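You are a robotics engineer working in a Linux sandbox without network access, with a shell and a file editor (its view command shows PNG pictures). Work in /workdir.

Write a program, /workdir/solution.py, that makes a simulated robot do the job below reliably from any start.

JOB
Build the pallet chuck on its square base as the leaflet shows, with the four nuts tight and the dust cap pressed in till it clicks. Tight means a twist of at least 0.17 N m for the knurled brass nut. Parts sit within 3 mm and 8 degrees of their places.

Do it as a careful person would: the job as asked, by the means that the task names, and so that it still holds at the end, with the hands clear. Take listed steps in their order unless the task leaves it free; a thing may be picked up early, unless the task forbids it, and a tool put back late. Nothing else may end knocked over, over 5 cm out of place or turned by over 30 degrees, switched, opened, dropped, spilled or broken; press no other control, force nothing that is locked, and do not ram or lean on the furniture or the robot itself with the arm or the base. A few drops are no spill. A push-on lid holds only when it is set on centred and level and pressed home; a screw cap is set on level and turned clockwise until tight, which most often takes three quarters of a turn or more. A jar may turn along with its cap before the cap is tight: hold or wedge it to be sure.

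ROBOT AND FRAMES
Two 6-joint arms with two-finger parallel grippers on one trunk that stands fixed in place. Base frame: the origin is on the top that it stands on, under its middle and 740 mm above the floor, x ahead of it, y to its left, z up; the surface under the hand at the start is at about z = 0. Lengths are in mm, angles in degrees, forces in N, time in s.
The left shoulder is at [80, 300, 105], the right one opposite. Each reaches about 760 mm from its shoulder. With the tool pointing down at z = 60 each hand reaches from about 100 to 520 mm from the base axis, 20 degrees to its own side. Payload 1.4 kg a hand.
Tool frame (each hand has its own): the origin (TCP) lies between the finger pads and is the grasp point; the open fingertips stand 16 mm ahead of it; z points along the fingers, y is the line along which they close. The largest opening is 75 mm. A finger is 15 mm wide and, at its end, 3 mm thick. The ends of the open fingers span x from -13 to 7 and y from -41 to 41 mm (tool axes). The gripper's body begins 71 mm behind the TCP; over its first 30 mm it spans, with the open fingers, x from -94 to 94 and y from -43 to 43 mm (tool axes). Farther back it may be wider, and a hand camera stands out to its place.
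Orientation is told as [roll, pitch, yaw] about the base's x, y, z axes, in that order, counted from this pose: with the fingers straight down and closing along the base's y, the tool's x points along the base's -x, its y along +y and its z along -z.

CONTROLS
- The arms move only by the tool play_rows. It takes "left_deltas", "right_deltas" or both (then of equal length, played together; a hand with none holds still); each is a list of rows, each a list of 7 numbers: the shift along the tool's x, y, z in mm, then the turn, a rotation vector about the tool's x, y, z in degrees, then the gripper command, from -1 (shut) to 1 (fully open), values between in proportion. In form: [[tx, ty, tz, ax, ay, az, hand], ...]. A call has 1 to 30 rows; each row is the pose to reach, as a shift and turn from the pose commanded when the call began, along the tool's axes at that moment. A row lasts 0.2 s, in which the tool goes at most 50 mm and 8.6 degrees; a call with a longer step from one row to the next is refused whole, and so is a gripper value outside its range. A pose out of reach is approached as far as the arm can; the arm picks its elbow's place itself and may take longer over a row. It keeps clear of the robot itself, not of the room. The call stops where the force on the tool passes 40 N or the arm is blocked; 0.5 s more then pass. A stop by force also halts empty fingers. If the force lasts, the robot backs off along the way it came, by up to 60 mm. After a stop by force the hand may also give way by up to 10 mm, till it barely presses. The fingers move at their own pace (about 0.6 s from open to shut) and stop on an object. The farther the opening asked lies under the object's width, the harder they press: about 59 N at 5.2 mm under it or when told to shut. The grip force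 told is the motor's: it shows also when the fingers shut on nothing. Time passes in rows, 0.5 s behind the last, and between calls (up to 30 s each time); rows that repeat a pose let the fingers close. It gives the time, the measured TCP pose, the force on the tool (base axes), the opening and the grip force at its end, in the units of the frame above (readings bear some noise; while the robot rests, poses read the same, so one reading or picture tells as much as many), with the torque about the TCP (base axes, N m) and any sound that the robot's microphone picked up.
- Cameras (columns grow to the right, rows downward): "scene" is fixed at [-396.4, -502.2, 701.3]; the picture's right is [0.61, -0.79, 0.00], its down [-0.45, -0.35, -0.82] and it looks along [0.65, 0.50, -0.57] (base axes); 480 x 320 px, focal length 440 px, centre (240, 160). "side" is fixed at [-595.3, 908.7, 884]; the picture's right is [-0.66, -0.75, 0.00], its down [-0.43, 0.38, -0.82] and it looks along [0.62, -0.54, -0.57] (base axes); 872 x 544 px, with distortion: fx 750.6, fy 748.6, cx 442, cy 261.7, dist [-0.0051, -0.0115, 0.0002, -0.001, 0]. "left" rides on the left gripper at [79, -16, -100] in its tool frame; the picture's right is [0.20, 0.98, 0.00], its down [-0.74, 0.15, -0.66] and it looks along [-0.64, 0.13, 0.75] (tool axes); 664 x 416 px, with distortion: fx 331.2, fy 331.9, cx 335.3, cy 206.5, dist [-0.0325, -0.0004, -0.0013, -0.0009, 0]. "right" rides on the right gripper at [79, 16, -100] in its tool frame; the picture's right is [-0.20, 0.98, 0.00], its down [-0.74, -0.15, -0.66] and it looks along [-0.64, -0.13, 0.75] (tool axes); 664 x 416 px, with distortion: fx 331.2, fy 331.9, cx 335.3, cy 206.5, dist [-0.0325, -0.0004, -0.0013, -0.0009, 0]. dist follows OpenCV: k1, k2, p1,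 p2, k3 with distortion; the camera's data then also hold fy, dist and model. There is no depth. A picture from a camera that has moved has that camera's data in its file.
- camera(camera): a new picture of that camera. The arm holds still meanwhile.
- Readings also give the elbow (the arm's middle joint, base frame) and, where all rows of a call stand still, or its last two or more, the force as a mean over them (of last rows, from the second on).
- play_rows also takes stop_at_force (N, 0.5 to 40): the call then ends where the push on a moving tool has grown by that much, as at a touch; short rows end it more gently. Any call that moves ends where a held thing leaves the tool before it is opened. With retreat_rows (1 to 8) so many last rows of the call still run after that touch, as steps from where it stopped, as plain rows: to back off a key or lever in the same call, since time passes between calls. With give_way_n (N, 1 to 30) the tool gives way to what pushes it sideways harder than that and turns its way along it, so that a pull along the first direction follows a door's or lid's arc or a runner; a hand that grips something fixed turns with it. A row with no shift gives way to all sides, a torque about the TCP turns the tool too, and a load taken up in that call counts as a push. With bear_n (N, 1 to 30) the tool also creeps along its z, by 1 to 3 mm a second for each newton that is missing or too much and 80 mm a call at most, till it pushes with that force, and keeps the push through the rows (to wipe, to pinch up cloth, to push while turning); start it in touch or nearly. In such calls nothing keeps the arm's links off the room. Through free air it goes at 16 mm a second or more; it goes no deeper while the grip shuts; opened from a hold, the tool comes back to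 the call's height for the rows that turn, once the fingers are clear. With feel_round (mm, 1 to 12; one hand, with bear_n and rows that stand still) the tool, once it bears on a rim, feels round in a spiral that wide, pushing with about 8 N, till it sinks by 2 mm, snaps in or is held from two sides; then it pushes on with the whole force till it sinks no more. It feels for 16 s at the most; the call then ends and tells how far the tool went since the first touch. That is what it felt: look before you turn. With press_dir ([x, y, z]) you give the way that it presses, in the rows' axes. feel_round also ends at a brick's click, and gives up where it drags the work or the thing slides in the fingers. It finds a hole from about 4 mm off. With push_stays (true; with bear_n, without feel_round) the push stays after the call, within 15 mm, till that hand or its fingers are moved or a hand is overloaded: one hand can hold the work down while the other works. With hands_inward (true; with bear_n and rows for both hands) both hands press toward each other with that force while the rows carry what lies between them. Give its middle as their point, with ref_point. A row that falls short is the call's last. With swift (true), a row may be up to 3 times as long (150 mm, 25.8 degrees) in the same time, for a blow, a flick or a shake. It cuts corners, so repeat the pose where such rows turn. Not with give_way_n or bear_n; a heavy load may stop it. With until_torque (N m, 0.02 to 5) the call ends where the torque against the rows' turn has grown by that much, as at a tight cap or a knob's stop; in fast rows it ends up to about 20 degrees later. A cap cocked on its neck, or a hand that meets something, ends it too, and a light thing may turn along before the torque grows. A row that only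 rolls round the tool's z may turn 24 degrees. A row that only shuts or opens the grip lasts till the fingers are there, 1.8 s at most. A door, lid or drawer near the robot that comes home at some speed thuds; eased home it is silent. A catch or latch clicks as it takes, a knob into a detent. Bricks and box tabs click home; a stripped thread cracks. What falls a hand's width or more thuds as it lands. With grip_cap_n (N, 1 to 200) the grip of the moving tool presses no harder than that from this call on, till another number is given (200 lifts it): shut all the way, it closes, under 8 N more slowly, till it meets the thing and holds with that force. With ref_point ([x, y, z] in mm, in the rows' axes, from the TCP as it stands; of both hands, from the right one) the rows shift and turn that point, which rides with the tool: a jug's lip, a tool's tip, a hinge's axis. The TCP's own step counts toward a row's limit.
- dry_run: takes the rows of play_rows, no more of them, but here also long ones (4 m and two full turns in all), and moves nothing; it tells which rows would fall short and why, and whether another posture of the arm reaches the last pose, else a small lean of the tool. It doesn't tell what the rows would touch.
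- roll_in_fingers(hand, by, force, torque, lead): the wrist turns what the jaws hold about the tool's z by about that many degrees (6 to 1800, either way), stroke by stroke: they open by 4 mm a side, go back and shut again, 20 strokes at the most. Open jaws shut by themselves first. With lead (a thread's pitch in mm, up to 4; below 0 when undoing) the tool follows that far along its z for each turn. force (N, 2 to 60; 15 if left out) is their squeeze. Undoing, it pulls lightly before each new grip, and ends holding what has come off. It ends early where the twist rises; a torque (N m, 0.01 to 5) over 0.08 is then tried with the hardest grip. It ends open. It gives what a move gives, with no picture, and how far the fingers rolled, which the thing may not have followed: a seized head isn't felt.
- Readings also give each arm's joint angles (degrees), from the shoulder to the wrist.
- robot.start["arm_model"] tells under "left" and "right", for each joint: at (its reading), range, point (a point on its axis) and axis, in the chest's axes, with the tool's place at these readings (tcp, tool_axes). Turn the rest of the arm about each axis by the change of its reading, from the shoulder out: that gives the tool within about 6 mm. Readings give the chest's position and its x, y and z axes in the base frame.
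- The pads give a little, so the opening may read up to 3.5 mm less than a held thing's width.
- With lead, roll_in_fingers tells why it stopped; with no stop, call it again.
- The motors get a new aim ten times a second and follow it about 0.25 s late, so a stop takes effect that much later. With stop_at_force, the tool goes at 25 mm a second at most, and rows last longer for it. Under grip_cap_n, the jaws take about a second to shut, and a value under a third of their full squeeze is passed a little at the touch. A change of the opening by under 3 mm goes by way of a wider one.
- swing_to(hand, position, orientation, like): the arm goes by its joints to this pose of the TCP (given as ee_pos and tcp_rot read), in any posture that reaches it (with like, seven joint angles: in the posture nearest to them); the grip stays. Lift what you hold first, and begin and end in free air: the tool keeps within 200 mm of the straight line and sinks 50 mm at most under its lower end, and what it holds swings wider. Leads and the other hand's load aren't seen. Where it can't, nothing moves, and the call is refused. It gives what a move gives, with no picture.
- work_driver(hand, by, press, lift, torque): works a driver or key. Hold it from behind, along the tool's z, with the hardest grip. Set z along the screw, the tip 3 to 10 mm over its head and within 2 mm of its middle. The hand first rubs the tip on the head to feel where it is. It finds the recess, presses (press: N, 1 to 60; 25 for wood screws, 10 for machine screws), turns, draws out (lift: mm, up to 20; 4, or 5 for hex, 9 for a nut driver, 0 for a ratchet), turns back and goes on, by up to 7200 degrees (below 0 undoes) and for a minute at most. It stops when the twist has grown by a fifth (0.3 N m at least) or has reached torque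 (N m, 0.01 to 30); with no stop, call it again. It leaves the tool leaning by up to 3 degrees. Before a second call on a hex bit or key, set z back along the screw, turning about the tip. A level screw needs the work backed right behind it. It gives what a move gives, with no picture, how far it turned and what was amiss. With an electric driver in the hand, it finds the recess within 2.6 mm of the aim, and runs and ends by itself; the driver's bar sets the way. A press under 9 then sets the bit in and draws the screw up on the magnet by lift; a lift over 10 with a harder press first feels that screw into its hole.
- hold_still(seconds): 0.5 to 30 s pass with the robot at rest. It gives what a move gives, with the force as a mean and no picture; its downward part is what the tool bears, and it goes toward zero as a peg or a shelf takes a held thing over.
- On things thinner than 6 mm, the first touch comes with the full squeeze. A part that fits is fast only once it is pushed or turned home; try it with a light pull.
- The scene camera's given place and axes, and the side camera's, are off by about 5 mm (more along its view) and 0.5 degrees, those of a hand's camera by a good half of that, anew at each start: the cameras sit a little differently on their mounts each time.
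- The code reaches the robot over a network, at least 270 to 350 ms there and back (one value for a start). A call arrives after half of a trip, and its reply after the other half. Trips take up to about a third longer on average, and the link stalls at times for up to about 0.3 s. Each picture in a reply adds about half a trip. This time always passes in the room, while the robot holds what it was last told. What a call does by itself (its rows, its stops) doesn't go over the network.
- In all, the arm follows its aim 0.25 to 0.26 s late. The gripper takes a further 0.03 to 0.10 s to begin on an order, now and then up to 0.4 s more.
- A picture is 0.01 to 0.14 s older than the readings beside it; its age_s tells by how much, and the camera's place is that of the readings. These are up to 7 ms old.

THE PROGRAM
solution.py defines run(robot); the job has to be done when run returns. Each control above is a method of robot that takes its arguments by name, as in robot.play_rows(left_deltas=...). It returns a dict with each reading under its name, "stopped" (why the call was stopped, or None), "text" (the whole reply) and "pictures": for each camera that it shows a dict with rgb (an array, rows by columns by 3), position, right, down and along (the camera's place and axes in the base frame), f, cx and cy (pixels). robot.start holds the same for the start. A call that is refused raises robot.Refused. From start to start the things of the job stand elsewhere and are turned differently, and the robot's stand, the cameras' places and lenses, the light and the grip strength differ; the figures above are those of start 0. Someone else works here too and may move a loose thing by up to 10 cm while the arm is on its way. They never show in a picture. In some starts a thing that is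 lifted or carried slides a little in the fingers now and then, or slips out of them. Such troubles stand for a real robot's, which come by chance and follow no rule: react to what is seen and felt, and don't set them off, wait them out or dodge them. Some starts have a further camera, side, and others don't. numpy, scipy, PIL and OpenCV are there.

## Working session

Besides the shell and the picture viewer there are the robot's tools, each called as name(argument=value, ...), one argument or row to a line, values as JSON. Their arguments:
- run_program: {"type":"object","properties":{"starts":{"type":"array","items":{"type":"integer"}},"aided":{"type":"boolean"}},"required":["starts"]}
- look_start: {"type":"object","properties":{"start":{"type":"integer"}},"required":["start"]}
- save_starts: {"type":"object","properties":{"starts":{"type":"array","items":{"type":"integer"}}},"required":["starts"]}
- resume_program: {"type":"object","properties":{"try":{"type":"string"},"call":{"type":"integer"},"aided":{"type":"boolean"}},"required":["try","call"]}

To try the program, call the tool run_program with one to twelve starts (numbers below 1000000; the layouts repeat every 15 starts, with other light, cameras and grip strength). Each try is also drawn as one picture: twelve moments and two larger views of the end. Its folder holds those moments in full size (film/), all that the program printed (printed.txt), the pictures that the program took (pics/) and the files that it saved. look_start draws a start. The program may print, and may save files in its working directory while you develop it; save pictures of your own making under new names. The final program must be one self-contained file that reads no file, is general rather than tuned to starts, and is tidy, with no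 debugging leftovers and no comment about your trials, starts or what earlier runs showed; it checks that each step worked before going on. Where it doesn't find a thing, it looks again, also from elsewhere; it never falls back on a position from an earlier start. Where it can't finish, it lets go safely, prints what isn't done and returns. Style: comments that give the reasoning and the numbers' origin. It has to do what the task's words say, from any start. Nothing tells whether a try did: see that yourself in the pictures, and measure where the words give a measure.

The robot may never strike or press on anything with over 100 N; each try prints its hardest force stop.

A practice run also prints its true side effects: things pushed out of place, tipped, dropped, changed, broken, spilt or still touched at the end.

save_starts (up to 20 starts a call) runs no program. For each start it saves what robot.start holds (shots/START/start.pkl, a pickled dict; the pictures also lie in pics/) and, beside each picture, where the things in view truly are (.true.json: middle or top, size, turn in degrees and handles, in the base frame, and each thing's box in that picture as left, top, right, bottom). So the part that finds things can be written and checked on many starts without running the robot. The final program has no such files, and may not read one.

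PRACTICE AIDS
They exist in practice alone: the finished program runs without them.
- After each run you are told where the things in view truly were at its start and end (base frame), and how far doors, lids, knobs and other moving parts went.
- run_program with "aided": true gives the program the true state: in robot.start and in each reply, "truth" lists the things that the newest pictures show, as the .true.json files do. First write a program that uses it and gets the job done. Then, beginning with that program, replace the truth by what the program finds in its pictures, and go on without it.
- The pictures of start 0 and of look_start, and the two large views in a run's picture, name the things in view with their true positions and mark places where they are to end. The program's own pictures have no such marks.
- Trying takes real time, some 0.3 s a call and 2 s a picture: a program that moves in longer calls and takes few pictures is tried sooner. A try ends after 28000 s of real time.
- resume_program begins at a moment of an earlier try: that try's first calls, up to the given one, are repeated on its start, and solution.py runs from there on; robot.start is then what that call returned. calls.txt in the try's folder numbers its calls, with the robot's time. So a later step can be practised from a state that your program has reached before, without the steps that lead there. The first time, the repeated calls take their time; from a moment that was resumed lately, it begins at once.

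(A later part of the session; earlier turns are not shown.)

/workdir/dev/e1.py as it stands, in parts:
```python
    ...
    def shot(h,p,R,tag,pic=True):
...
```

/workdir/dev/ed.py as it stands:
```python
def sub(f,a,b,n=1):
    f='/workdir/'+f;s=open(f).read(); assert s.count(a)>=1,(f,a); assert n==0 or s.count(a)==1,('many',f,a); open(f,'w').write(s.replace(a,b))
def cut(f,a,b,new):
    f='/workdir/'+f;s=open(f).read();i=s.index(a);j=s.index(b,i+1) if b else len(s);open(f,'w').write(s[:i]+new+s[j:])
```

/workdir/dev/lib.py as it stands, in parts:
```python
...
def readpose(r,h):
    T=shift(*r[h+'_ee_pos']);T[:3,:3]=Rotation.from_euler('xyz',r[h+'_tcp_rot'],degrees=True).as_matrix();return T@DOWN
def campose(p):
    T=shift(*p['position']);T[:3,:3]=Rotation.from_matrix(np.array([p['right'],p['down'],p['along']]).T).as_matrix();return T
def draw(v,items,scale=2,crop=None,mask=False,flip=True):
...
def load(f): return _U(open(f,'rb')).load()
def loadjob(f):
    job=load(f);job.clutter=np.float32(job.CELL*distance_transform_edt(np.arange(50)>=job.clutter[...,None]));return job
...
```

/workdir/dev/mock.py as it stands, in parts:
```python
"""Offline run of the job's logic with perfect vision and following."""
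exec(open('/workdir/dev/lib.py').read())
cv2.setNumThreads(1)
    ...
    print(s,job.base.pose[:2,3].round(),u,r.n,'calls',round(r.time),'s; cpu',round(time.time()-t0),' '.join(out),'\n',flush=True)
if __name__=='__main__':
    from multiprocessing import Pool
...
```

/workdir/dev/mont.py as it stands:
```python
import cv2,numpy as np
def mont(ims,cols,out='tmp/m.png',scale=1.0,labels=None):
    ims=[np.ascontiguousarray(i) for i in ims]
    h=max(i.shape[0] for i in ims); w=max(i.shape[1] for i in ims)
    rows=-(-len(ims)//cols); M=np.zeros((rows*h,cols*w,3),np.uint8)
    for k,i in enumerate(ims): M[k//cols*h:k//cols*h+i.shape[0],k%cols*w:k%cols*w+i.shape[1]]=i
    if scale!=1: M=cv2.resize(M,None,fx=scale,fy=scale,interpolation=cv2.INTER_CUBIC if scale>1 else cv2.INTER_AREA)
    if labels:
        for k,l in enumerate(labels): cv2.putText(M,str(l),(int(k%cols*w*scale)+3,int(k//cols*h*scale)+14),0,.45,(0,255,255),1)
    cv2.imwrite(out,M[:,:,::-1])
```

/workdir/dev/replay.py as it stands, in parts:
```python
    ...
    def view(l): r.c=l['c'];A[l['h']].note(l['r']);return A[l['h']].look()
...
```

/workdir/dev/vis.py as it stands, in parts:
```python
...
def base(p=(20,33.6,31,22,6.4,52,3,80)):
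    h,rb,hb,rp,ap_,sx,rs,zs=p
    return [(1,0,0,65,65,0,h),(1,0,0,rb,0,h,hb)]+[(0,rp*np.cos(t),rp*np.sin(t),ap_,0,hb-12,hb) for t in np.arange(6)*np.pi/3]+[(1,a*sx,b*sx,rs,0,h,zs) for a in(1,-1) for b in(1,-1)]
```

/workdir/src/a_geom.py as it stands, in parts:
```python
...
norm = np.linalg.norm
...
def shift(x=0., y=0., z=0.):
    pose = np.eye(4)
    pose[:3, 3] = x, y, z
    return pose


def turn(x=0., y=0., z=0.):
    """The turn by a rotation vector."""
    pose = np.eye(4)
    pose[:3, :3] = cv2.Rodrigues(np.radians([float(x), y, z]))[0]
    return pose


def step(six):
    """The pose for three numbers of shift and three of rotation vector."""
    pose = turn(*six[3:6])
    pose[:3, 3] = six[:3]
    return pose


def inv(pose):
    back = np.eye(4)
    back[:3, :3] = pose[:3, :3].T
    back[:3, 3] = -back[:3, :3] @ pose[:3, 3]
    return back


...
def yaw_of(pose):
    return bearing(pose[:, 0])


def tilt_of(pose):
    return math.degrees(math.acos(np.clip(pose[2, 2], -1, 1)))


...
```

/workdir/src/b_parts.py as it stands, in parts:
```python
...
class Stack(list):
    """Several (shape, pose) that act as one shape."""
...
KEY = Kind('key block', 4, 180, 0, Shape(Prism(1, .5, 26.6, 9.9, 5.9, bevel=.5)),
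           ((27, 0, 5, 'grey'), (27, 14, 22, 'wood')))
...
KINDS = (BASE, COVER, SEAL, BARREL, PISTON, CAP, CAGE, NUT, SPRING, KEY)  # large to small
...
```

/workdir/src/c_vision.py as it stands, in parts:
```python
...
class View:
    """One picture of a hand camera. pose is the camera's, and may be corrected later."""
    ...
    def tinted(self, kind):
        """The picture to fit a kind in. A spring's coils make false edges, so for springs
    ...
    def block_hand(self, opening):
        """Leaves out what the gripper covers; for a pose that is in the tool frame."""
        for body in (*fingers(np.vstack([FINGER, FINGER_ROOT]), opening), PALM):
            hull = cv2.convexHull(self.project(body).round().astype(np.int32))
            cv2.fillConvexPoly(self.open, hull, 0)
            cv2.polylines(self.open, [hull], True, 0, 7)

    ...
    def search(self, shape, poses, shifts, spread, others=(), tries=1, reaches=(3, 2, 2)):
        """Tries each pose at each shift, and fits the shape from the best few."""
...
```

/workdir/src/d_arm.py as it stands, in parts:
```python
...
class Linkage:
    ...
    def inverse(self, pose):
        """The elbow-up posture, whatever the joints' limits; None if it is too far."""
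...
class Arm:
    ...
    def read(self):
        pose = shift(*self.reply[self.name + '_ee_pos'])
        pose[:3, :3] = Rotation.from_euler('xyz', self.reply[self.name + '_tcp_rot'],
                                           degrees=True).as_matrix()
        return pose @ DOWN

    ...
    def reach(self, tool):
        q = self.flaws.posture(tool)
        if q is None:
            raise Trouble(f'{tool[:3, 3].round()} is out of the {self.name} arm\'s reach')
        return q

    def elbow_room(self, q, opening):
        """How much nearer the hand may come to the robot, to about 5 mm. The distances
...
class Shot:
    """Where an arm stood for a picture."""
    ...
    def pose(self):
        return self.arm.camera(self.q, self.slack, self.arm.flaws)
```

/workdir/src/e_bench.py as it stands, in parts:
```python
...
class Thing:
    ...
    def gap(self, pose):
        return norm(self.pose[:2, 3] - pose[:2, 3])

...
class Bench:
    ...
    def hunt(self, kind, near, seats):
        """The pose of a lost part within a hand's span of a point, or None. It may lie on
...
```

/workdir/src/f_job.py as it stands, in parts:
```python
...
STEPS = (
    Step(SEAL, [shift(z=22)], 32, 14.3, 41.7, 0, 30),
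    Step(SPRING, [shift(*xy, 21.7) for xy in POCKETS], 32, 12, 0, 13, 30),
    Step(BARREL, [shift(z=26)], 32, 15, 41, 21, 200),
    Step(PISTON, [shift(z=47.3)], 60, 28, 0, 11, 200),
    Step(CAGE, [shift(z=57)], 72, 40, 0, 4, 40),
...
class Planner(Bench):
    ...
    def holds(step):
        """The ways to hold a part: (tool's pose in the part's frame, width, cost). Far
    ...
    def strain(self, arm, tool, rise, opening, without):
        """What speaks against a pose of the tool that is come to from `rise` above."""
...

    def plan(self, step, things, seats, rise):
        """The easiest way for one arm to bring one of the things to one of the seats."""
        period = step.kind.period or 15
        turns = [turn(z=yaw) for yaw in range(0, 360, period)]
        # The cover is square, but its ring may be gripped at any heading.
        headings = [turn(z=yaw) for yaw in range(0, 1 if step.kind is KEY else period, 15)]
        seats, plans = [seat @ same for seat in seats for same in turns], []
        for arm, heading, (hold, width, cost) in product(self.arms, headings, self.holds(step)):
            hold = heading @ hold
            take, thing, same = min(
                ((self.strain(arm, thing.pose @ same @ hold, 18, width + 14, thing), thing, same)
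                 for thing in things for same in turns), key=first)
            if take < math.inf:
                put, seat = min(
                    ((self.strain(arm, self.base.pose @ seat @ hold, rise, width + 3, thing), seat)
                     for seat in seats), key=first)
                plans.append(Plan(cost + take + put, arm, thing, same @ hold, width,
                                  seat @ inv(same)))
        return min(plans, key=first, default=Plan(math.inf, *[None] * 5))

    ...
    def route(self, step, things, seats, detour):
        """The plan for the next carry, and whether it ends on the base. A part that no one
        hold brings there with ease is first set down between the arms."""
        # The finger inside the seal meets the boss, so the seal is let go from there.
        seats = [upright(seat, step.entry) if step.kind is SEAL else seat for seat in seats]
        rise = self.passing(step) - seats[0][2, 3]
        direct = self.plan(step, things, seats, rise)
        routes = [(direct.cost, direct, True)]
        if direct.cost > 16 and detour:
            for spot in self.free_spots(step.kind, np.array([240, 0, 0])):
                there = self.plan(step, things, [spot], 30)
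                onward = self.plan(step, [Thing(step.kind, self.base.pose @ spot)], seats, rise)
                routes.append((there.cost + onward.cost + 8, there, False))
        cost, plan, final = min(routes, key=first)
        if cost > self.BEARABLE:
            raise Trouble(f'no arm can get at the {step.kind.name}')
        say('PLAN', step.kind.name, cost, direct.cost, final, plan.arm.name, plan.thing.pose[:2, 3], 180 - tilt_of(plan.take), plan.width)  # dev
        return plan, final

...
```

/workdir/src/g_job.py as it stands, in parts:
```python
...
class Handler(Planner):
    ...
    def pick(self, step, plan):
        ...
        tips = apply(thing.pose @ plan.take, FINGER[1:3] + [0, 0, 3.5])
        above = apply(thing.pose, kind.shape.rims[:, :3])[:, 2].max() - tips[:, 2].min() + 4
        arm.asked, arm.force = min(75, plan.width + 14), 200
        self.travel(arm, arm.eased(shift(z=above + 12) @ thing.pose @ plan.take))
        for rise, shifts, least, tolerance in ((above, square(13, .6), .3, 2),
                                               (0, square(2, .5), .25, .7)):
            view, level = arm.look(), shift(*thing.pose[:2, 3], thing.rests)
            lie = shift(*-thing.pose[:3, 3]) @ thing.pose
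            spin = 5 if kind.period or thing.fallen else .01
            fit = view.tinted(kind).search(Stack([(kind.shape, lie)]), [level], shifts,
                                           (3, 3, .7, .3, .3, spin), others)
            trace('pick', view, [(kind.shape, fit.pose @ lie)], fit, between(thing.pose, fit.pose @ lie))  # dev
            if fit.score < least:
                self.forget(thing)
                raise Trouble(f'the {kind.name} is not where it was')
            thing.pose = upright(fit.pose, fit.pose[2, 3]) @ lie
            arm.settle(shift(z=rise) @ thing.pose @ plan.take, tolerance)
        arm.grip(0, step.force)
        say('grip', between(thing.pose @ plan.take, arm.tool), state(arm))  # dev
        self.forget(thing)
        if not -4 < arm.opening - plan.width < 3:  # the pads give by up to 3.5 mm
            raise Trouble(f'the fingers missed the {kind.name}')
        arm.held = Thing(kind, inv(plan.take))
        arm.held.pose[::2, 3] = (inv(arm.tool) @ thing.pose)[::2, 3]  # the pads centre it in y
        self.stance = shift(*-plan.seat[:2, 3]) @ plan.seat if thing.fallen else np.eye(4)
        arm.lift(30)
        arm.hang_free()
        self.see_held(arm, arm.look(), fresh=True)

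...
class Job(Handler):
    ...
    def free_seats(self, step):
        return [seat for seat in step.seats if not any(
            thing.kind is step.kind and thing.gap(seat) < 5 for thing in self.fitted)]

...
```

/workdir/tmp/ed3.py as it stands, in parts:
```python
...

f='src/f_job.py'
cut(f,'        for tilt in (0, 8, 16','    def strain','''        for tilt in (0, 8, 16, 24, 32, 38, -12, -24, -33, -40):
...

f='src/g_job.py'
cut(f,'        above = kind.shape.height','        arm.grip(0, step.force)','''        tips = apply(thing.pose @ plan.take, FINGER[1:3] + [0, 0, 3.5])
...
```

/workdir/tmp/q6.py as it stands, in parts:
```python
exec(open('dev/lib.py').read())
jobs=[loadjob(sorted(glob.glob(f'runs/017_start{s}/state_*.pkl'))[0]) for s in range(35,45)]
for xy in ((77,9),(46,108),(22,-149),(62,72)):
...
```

```bash
cd /workdir && export OMP_NUM_THREADS=1 OPENBLAS_NUM_THREADS=1 && cat > tmp/q8.py <<'EOF'
exec(open('dev/lib.py').read())
jobs={s:loadjob(sorted(glob.glob(f'runs/017_start{s}/state_*.pkl'),key=lambda f:int(f.split('_')[-1][:-4]))[0]) for s in range(35,45)}
FL=[[a.flaws for a in j.arms] for j in jobs.values()]
def one(s):
    job=jobs[s];job.shunned=[]
    for t in job.loose:
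        if min(norm(t.pose[:2,3]-a.linkage.foot[:2]) for a in job.arms)>135: continue
        st=[x for x in STEPS if x.kind is t.kind][0];out=[]
        keep=job.loose;job.loose=[x for x in keep if [y.kind for y in STEPS].index(x.kind)>STEPS.index(st)]
        for fl in FL:
            opts=[]
            for a,f in zip(job.arms,fl):
                a.flaws=f;a.caution=0
                for (hold,w,c),yaw in product(job.holds(st),range(0,360,t.kind.period or 15)):
                    T=t.pose@turn(z=yaw)@hold;k=c+job.strain(a,T,18,w+14,t)
                    if k<1e5: opts.append((k,a,T,w))
            k,a,T,w=min(opts,key=first);out.append(f'{a.name[0]}{k:.0f}/{180-tilt_of(T):.0f}/R{min(a.elbow_room(a.reach(shift(z=z)@T),w+14) for z in (0,18)):.0f}')
        job.loose=keep
        print(s%15,t.kind.name,t.pose[:2,3].round(),round(yaw_of(t.pose)),' '.join(out),flush=True)
class K:
    def __init__(s,k): s.k=k
import builtins
_i=lambda L,x:[i for i,y in enumerate(L) if y is x][0]
src=open('tmp/q8.py').read()
if __name__=='__main__':
    for s in jobs: one(s)
EOF
sed -i 's/\[y.kind for y in STEPS\].index(x.kind)>STEPS.index(st)/_i([y.kind for y in STEPS],x.kind)>_i(STEPS,st)/' tmp/q8.py; python tmp/q8.py
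```

```text
5 spring [140. 225.] -2 l3/12/R20 l3/12/R23 l3/12/R17 l3/12/R18 l3/12/R17 l3/12/R19 l3/12/R21 l3/12/R24 l3/12/R22 l3/12/R25
5 spring [190. 334.] 0 l0/0/R18 l0/0/R20 l0/0/R23 l0/0/R18 l0/0/R21 l0/0/R24 l0/0/R26 l0/0/R31 l0/0/R24 l0/0/R33
6 nut [ 137. -309.] 1 r13/33/R13 r12/33/R14 r37/40/R3 r29/40/R6 r11/33/R15 r26/40/R7 r39/40/R3 r21/40/R10 r23/40/R9 r14/33/R12
6 key block [ 131. -229.] 134 l10/24/R18 l12/24/R17 r18/40/R11 r18/40/R11 r14/40/R16 r16/40/R13 l12/24/R21 l13/38/R14 r17/40/R12 r12/33/R13
8 spring [184. 286.] -1 l0/0/R21 l0/0/R21 l1/0/R15 l0/0/R18 l0/0/R17 l0/0/R17 l0/0/R26 l0/0/R24 l0/0/R21 l0/0/R26
8 key block [ 114. -178.] 6 r3/12/R17 r3/12/R19 r3/12/R19 r3/12/R19 r4/12/R16 r3/12/R20 r3/12/R20 r3/12/R21 r3/12/R17 r0/0/R17
10 spring [173. 357.] 2 l0/0/R20 l0/0/R19 l1/0/R15 l0/0/R20 l0/0/R21 l0/0/R18 l0/0/R27 l0/0/R23 l0/0/R21 l0/0/R25
11 nut [ 106. -408.] 2 r9/24/R13 r11/33/R14 r13/33/R13 r11/33/R15 r10/33/R15 r11/33/R14 r6/24/R18 r11/33/R15 r11/33/R15 r11/33/R15
11 key block [ 160. -378.] -1 r3/12/R17 r5/12/R14 r8/24/R14 r6/24/R17 r1/0/R15 r6/12/R13 r6/12/R13 r5/12/R14 r4/12/R16 r4/12/R16
11 key block [ 146. -275.] 81 r10/33/R16 r10/33/R17 r20/40/R10 r18/40/R12 r10/33/R16 r16/40/R13 r18/40/R11 r14/40/R16 r16/40/R13 r11/33/R14
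12 spring [122. 372.] 0 l24/40/R8 l27/40/R7 l36/40/R4 l32/40/R5 l32/40/R5 l33/40/R5 l10/33/R15 l16/40/R13 l26/40/R7 l10/33/R16
14 key block [ 134. -347.] 83 r42/40/R2 r33/40/R4 r60/40/R-2 r55/40/R-1 r28/40/R6 r52/40/R-1 r73/40/R-5 r47/40/R0 r42/40/R2 r22/40/R10
```

```bash
cd /workdir && python - <<'EOF'
exec(open('/workdir/dev/ed.py').read())
f='src/f_job.py'
sub(f,'def plan(self, step, things, seats, rise):','def plan(self, step, things, seats, rise, skews=(0,)):')
sub(f,'''        headings = [turn(z=yaw) for yaw in range(0, 1 if step.kind is KEY else period, 15)]
''','''        headings = skews if step.kind is KEY else range(0, period, 15)
''')
sub(f,'''            hold = heading @ hold
''','''            hold, cost = turn(z=heading) @ hold, cost + abs(heading) / 3 * (step.kind is KEY)
''')
sub(f,'''                there = self.plan(step, things, [spot], 30)
''','''                # On this leg a key block may as well be taken askew, by its corners.
                there = self.plan(step, things, [spot], 30, skews=(0, -22, 22))
''')
f='src/g_job.py'
sub(f,"if not -4 < arm.opening - plan.width < 3:  # the pads give by up to 3.5 mm","# The pads give by up to 3.5 mm, and a key block held askew is up to 7 mm wider.\n        if not -4 < arm.opening - plan.width < (9 if kind is KEY else 3):")
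sub(f,'''            spin = 5 if kind.period or thing.fallen else .01
            fit = view.tinted(kind).search(Stack([(kind.shape, lie)]), [level], shifts,
                                           (3, 3, .7, .3, .3, spin), others)
''','''            spin, yaws = (5, (0, -14, 14)) if kind.period or thing.fallen else (.01, [0])
            fit = view.tinted(kind).search(
                Stack([(kind.shape, lie)]), [level @ turn(z=yaw) for yaw in yaws], shifts,
                (3, 3, .7, .3, .3, spin), others, tries=3)
''')
EOF
grep -h "TROUBLE" runs/017_start{35,37,38,39,40,42,43,44}/log.txt -H | grep -v "click\|go in" | cut -c1-110; ls runs/017_start42/pics | sed -n 200,203p; cat runs/017_start42/pics/$(ls runs/017_start42/pics | grep json | sed -n 100p); grep -n camera runs/017_start42/texts.txt | sed -n 96,97p
```

```text
runs/017_start37/log.txt:305 TROUBLE the barrel is not where it was [ 29.9 45.6 -35.9 -11.8 0.5 -15.7]
runs/017_start38/log.txt:283 TROUBLE the barrel is not where it was [-21.2 23.6 -1.5 -24.9 0.5 -11.4]
runs/017_start38/log.txt:752 TROUBLE the left arm stopped: stopped in row 8 (left hand): the held thing left t
runs/017_start38/log.txt:863 TROUBLE the key block is not where it was [ 19.4 -19.1 46.8 -35.4 15.8 70.4]
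runs/017_start38/log.txt:931 TROUBLE the key block is not where it was [ 12. -20.2 47.5 -34.2 24.2 79. ]
runs/017_start39/log.txt:350 TROUBLE the right arm stopped: stopped in row 7 (right hand): the held thing left
runs/017_start39/log.txt:480 TROUBLE the cover is not where it was [ -1.9 22.4 3.2 -23.8 1.1 -28.6]
runs/017_start39/log.txt:601 TROUBLE a cover is nowhere to be seen [ -3.7 16.7 -14.4 -3.3 0.5 92.5]
runs/017_start40/log.txt:774 TROUBLE the key block does not show in its place [-26.6 5.6 12.1 -50. 11.8 19.1]
runs/017_start42/log.txt:198 TROUBLE the left arm stopped: stopped in row 4 (left hand): the force on the tool
runs/017_start42/log.txt:346 TROUBLE the left arm has no clear way [-52. 3. 23.4 -23.1 0.4 -50.3]
runs/017_start42/log.txt:404 TROUBLE the barrel is not where it was [ -0. 16. 9.8 -23. 0.6 4.1]
runs/017_start42/log.txt:450 TROUBLE the left arm stopped: stopped in row 10 (left hand): the held thing left 
runs/017_start42/log.txt:631 TROUBLE the nut is not where it was [ 15.6 40.4 -38.1 -26. 1.9 -2.1]
runs/017_start42/log.txt:934 TROUBLE the right arm stopped: stopped in row 10 (right hand): the held thing lef
runs/017_start42/log.txt:1004 TROUBLE the fingers missed the key block [ -3.2 -12.6 46.5 -36.8 16.9 85.6]
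runs/017_start42/log.txt:1022 TROUBLE the fingers missed the key block [ 6.9 -9.8 44.6 -32.9 -15. -104. ]
runs/017_start42/log.txt:1115 TROUBLE the key block is not where it was [ 56.3 54.3 -43.8 -37.1 12.9 19.6]
runs/017_start42/log.txt:1235 TROUBLE a key block is nowhere to be seen [ -3.2 15.9 -14.7 -3.6 0.4 92.9]
runs/017_start43/log.txt:276 TROUBLE the left arm stopped: stopped in row 9 (left hand): the held thing left t
1168_right.png
1170_right.json
1170_right.png
1172_right.json
{"position": [85.9, -77.8, 269.5], "right": [-0.9094, 0.4151, 0.0276], "down": [0.3208, 0.6574, 0.6818], "along": [0.2649, 0.6289, -0.731], "f": 331.2, "cx": 335.3, "cy": 206.5, "fy": 331.9, "dist": [-0.0325, -0.0004, -0.0013, -0.0009, 0], "model": "radial", "age_s": 0.024}427:427 camera {'camera': 'left'} ['taken']
436:436 camera {'camera': 'left'} ['taken']
```

```bash
cd /workdir && export OMP_NUM_THREADS=1 OPENBLAS_NUM_THREADS=1 && cat > dev/hunt.py <<'EOF'
"""python dev/hunt.py RUN:call ... : offline hunt on the three pictures after a trouble"""
exec(open('dev/lib.py').read())
import json,re
cv2.setNumThreads(1)
def trace(*a): pass
def picview(job,run,f):
    p=json.load(open(f));p['rgb']=cv2.imread(f[:-4]+'png')[...,::-1].copy();h=f.split('_')[-1][:-5];arm=[a for a in job.arms if a.name==h][0]
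    best=None
    if not hasattr(arm,'given'):
        st=pickle.load(open('shots/0/start.pkl','rb'));arm.given=inv(readpose(st,h))@campose(st['pictures'][h])
    q=arm.linkage.inverse(campose(p)@inv(arm.given))
    v=View(p,arm.mount,arm.window.wood);v.block_hand(2);v.shot=Shot(arm,q,0);v.pose=v.shot.pose();return v
def one(arg):
    global say
    out=[arg]
    def say(*a): out.append(' '.join(str(np.round(x,2)) if not isinstance(x,str) and np.asarray(x).dtype!=bool else str(x) for x in a))
    run,n=arg.split(':');n=int(n);num=lambda f:int(re.findall(r'(\d+)[_.]',os.path.basename(f))[0])
    job=loadjob(max([f for f in glob.glob(f'runs/{run}/state_*.pkl') if num(f)<n],key=num))
    l=[l for l in open(f'runs/{run}/log.txt') if ' PLAN ' in l and int(l.split()[0])<n][-1]
    kind=[k for k in KINDS if k.name in l][0];xy=np.array(re.findall(r'\[(.*)\]',l)[0].split(),float)
    t=min([t for t in job.loose if t.kind is kind],key=lambda t:t.gap(shift(*xy)));job.loose.remove(t)
    near=job.base.pose[:3,3] if any(l.startswith(f'{n} TROUBLE') and 'not show' in l for l in open(f'runs/{run}/log.txt')) else np.r_[xy,0]
    fs=sorted([f for f in glob.glob(f'runs/{run}/pics/*.json') if num(f)>n and 'true' not in f],key=num)[:3]
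    views=[picview(job,run,f) for f in fs];job.circle=lambda *a:views;t0=time.time()
    pose=job.hunt(kind,near,job.free_seats([s for s in STEPS if s.kind is kind][0]))
    say(kind.name,'near',near,'->',pose[:3,3] if pose is not None else 'None',time.time()-t0)
    print('\n'.join(out),flush=True)
    return [draw(v,[(kind.shape,pose if pose is not None else shift(*near))],2 if kind.shape.radius<40 else 1,300) for v in views]
if __name__=='__main__':
    from multiprocessing import Pool
    mont(sum(Pool(2).map(one,sys.argv[1:],1),[]),6)
EOF
time python dev/hunt.py 017_start37:305 017_start38:283 017_start38:863 017_start38:931 017_start39:350 017_start40:774 017_start42:404 017_start42:450 017_start42:631 017_start42:934 017_start43:276
```

```text
017_start37:305
  spot [560.4 -33.9  62. ] 0.25 [554.48 -17.94  65.23] 8.72 [ True] [42.06]
  spot [431.4 -78.9   6. ] 0.13 [420.75 -84.29  -4.19] 5.13 [ True] [113.25]
  spot [506.4  95.1  22. ] 0.16 [507.48  78.47  35.57] 8.14 [ True] [137.7]
  spot [503.4 -33.9  62. ] 0.21 [514.16 -30.08  46.  ] 14.3 [ True] [35.97]
  spot [ 428.4 -165.9   14. ] 0.19 [ 442.79 -163.4    27.17] 20.7 [ True] [91.21]
  spot [563.4 110.1  22. ] 0.23 [586.88  93.87  20.19] 10.05 [ True] [110.13]
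  spot [ 458.4 -189.9   70. ] 0.29 [ 442.13 -200.89   77.38] 27.49 [ True] [91.87]
  spot [ 419.4 -135.9   62. ] 0.15 [ 408.41 -137.81   48.77] 17.93 [ True] [108.41]
barrel near [416.4 -39.9   0. ] -> None 6.43
017_start38:283
  spot [257.6 307.7  46. ] 0.12 [286.31 317.5   31.83] 13.85 [ True] [41.5]
  spot [383.6 181.7   6. ] 0.2 [385.63 200.66   3.64] 23.81 [ True] [85.63]
  spot [335.6 322.7   6. ] 0.17 [350.58 328.17 -12.86] 24.71 [ True] [72.72]
  spot [302.6 193.7  46. ] 0.17 [331.66 203.57  30.99] 22.54 [ True] [31.66]
  spot [428.6 247.7   6. ] 0.24 [409.2  245.32  -2.  ] 21.24 [ True] [109.2]
  spot [257.6 163.7  22. ] 0.17 [273.41 175.68  14.47] 28.34 [ True] [0.]
  spot [332.6 265.7  54. ] 0.16 [344.82 252.62  27.9 ] 22.24 [ True] [44.82]
  spot [356.6  73.7  54. ] 0.21 [368.96  75.78  41.82] 19.73 [ True] [110.45]
barrel near [407.6 223.7   0. ] -> None 7.2
017_start38:931
key block near [ 244.1 -230.9    0. ] -> None 0.26
017_start39:350
cover near [ 426.1 -317.2    0. ] -> None 0.35
017_start38:863
  spot [ 354.5 -380.9    6. ] 0.53 [ 348.41 -374.87    8.04] 0.93 [ True] [52.2]
  spot [ 387.5 -380.9   22. ] 0.4 [ 394.21 -383.45   27.96] 89.99 [ True] [59.45]
  spot [ 342.5 -371.9   22. ] 0.53 [ 348.17 -374.64    8.58] 0.68 [ True] [52.02]
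  spot [ 351.5 -320.9   30. ] 0.64 [ 360.13 -312.91   22.38] 90.07 [ True] [0.]
  spot [ 366.5 -326.9    6. ] 0.6 [ 369.59 -316.54    5.99] 91.59 [ True] [0.]
  spot [ 390.5 -326.9    6. ] 0.4 [ 377.57 -317.14    3.64] 90.35 [ True] [0.]
  spot [ 378.5 -320.9   30. ] 0.41 [ 397.83 -314.65   12.33] 90.91 [ True] [0.]
  spot [ 360.5 -305.9   14. ] 0.66 [ 369.79 -305.91    5.63] 90.8 [ True] [0.]
key block near [ 243.5 -230.9    0. ] -> [ 369.59 -319.21    5.82] 6.13
017_start40:774
  spot [380.57 195.66  77.22] 0.38 [376.95 209.1   70.97] 90.58 [ True] [94.55]
  spot [422.59 147.87  77.12] 0.41 [423.15 150.35  78.15] 90.52 [ True] [104.85]
  spot [452.43 219.68  86.  ] 0.43 [442.81 211.46  82.02] 91.76 [ True] [85.19]
  spot [371.43  87.68  94.  ] 0.47 [377.1  106.77  81.02] 92.3 [False] [150.9]
  spot [434.43 246.68  14.  ] 0.0 [426.93 239.18   6.5 ] 90.0 [ True] [101.07]
  spot [368.43 237.68  78.  ] 0.45 [369.41 244.21  75.23] 90.19 [ True] [72.23]
  spot [422.43 207.68  38.  ] 0.0 [414.93 200.18  30.5 ] 90.0 [ True] [113.07]
  spot [410.43 165.68  78.  ] 0.29 [417.39 150.42  76.06] 90.43 [ True] [110.61]
  spot [524.43  54.68  14.  ] 0.56 [535.22  64.31  12.07] 91.02 [ True] [0.]
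  spot [374.43 111.68  94.  ] 0.38 [370.25 125.13  82.38] 92.34 [False] [155.14]
key block near [377.43 150.68  -0.33] -> [371.41 231.06  75.28] 6.13
017_start42:404
  spot [230.8 111.3  22. ] 0.29 [223.59 109.05  13.57] 11.2 [ True] [104.17]
  spot [242.8 165.3   6. ] 0.08 [241.95 176.82  15.94] 4.26 [ True] [55.14]
  spot [308.8 156.3  70. ] 0.23 [297.83 139.9   60.89] 24.44 [ True] [122.02]
  spot [344.8 195.3  46. ] 0.26 [338.16 179.34  36.01] 26.43 [ True] [87.84]
  spot [380.8 231.3  14. ] 0.38 [387.04 213.26   4.36] 28.12 [ True] [38.96]
  spot [497.8 108.3  54. ] 0.29 [485.49 117.11  62.07] 18.65 [ True] [0.]
  spot [413.8 279.3   6. ] 0.24 [419.   249.65  -5.36] 29.47 [ True] [7.]
  spot [299.8 171.3   6. ] 0.13 [313.74 162.41  -4.23] 12.14 [ True] [112.26]
barrel near [347.8 258.3   0. ] -> [379.03 213.24 -10.64] 7.16
017_start42:450
  spot [345.4 391.6   6. ] 0.67 [341.36 389.19  13.19] 1.33 [ True] [118.69]
  spot [261.4 316.6   6. ] 0.07 [251.82 324.06  14.53] 22.11 [ True] [48.21]
  spot [192.4 238.6  94. ] 0.14 [192.62 251.83  82.43] 13.35 [ True] [0.]
  spot [345.4 442.6   6. ] 0.15 [357.1  441.22 -22.29] 26.26 [ True] [147.38]
  spot [402.4 289.6  70. ] 0.11 [390.22 303.32  84.24] 12.71 [ True] [35.78]
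  spot [192.4 265.6  62. ] 0.15 [191.69 263.23  73.42] 20.7 [ True] [0.]
  spot [192.4 304.6  46. ] 0.13 [188.24 291.88  39.41] 22.16 [ True] [0.]
  spot [426.4 283.6  30. ] 0.18 [440.62 269.08  34.08] 14.18 [ True] [0.]
piston near [342.4 388.6   0. ] -> [341.56 389.4    0.84] 7.44
017_start42:631
  spot [ 447.6 -154.2   22. ] 0.27 [ 455.97 -148.91   25.14] 91.28 [ True] [40.91]
  spot [ 468.6 -166.2   14. ] 0.32 [ 479.41 -160.67   17.86] 91.14 [ True] [52.67]
  spot [ 486.6 -178.2    6. ] 0.32 [ 490.15 -184.71    7.08] 90.53 [ True] [76.71]
  spot [ 567.6 -106.2   46. ] 0.19 [ 559.48 -112.     50.18] 90.81 [ True] [4.]
  spot [ 633.6 -127.2   30. ] 0.22 [ 617.53 -131.85   37.58] 91.75 [ True] [18.46]
  spot [ 522.6 -181.2    6. ] 0.52 [ 523.6  -182.76    0.78] 3.81 [ True] [74.76]
  spot [ 600.6 -115.2   38. ] 0.2 [ 604.34 -122.67   37.58] 90.24 [ True] [14.67]
  spot [ 501.6 -169.2   14. ] 0.5 [ 505.79 -173.08    6.78] 2.91 [ True] [65.08]
nut near [ 507.6 -175.2    0. ] -> [ 524.03 -182.92   -6.21] 3.48
017_start43:276
piston near [254.1 439.8   0. ] -> None 0.35
017_start42:934
  spot [ 346.5 -203.4   30. ] 0.18 [ 337.73 -214.26   24.45] 88.83 [ True] [1.73]
  spot [ 352.5 -482.4    6. ] 0.12 [ 360.   -485.41   13.53] 90.13 [ True] [18.59]
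  spot [ 331.5 -434.4   22. ] 0.12 [ 337.5  -435.94   29.63] 90.02 [ True] [68.06]
  spot [ 343.5 -461.4   14. ] 0.13 [ 351.   -461.35   21.36] 90.05 [ True] [42.65]
  spot [ 277.5 -203.4   46. ] 0.26 [ 282.78 -204.45   39.41] 88.81 [ True] [0.]
  spot [ 328.5 -272.4   14. ] 0.27 [ 321.19 -265.25    6.27] 90.47 [ True] [0.]
  spot [ 388.5 -230.4   14. ] 0.14 [ 383.29 -234.72    3.5 ] 89.68 [ True] [47.29]
  spot [ 259.5 -269.4   14. ] 0.3 [ 268.93 -264.22   19.15] 88.95 [ True] [0.]
key block near [ 238.5 -353.4    0. ] -> None 5.07
real	0m28.856s
user	0m52.838s
sys	0m0.767s
```

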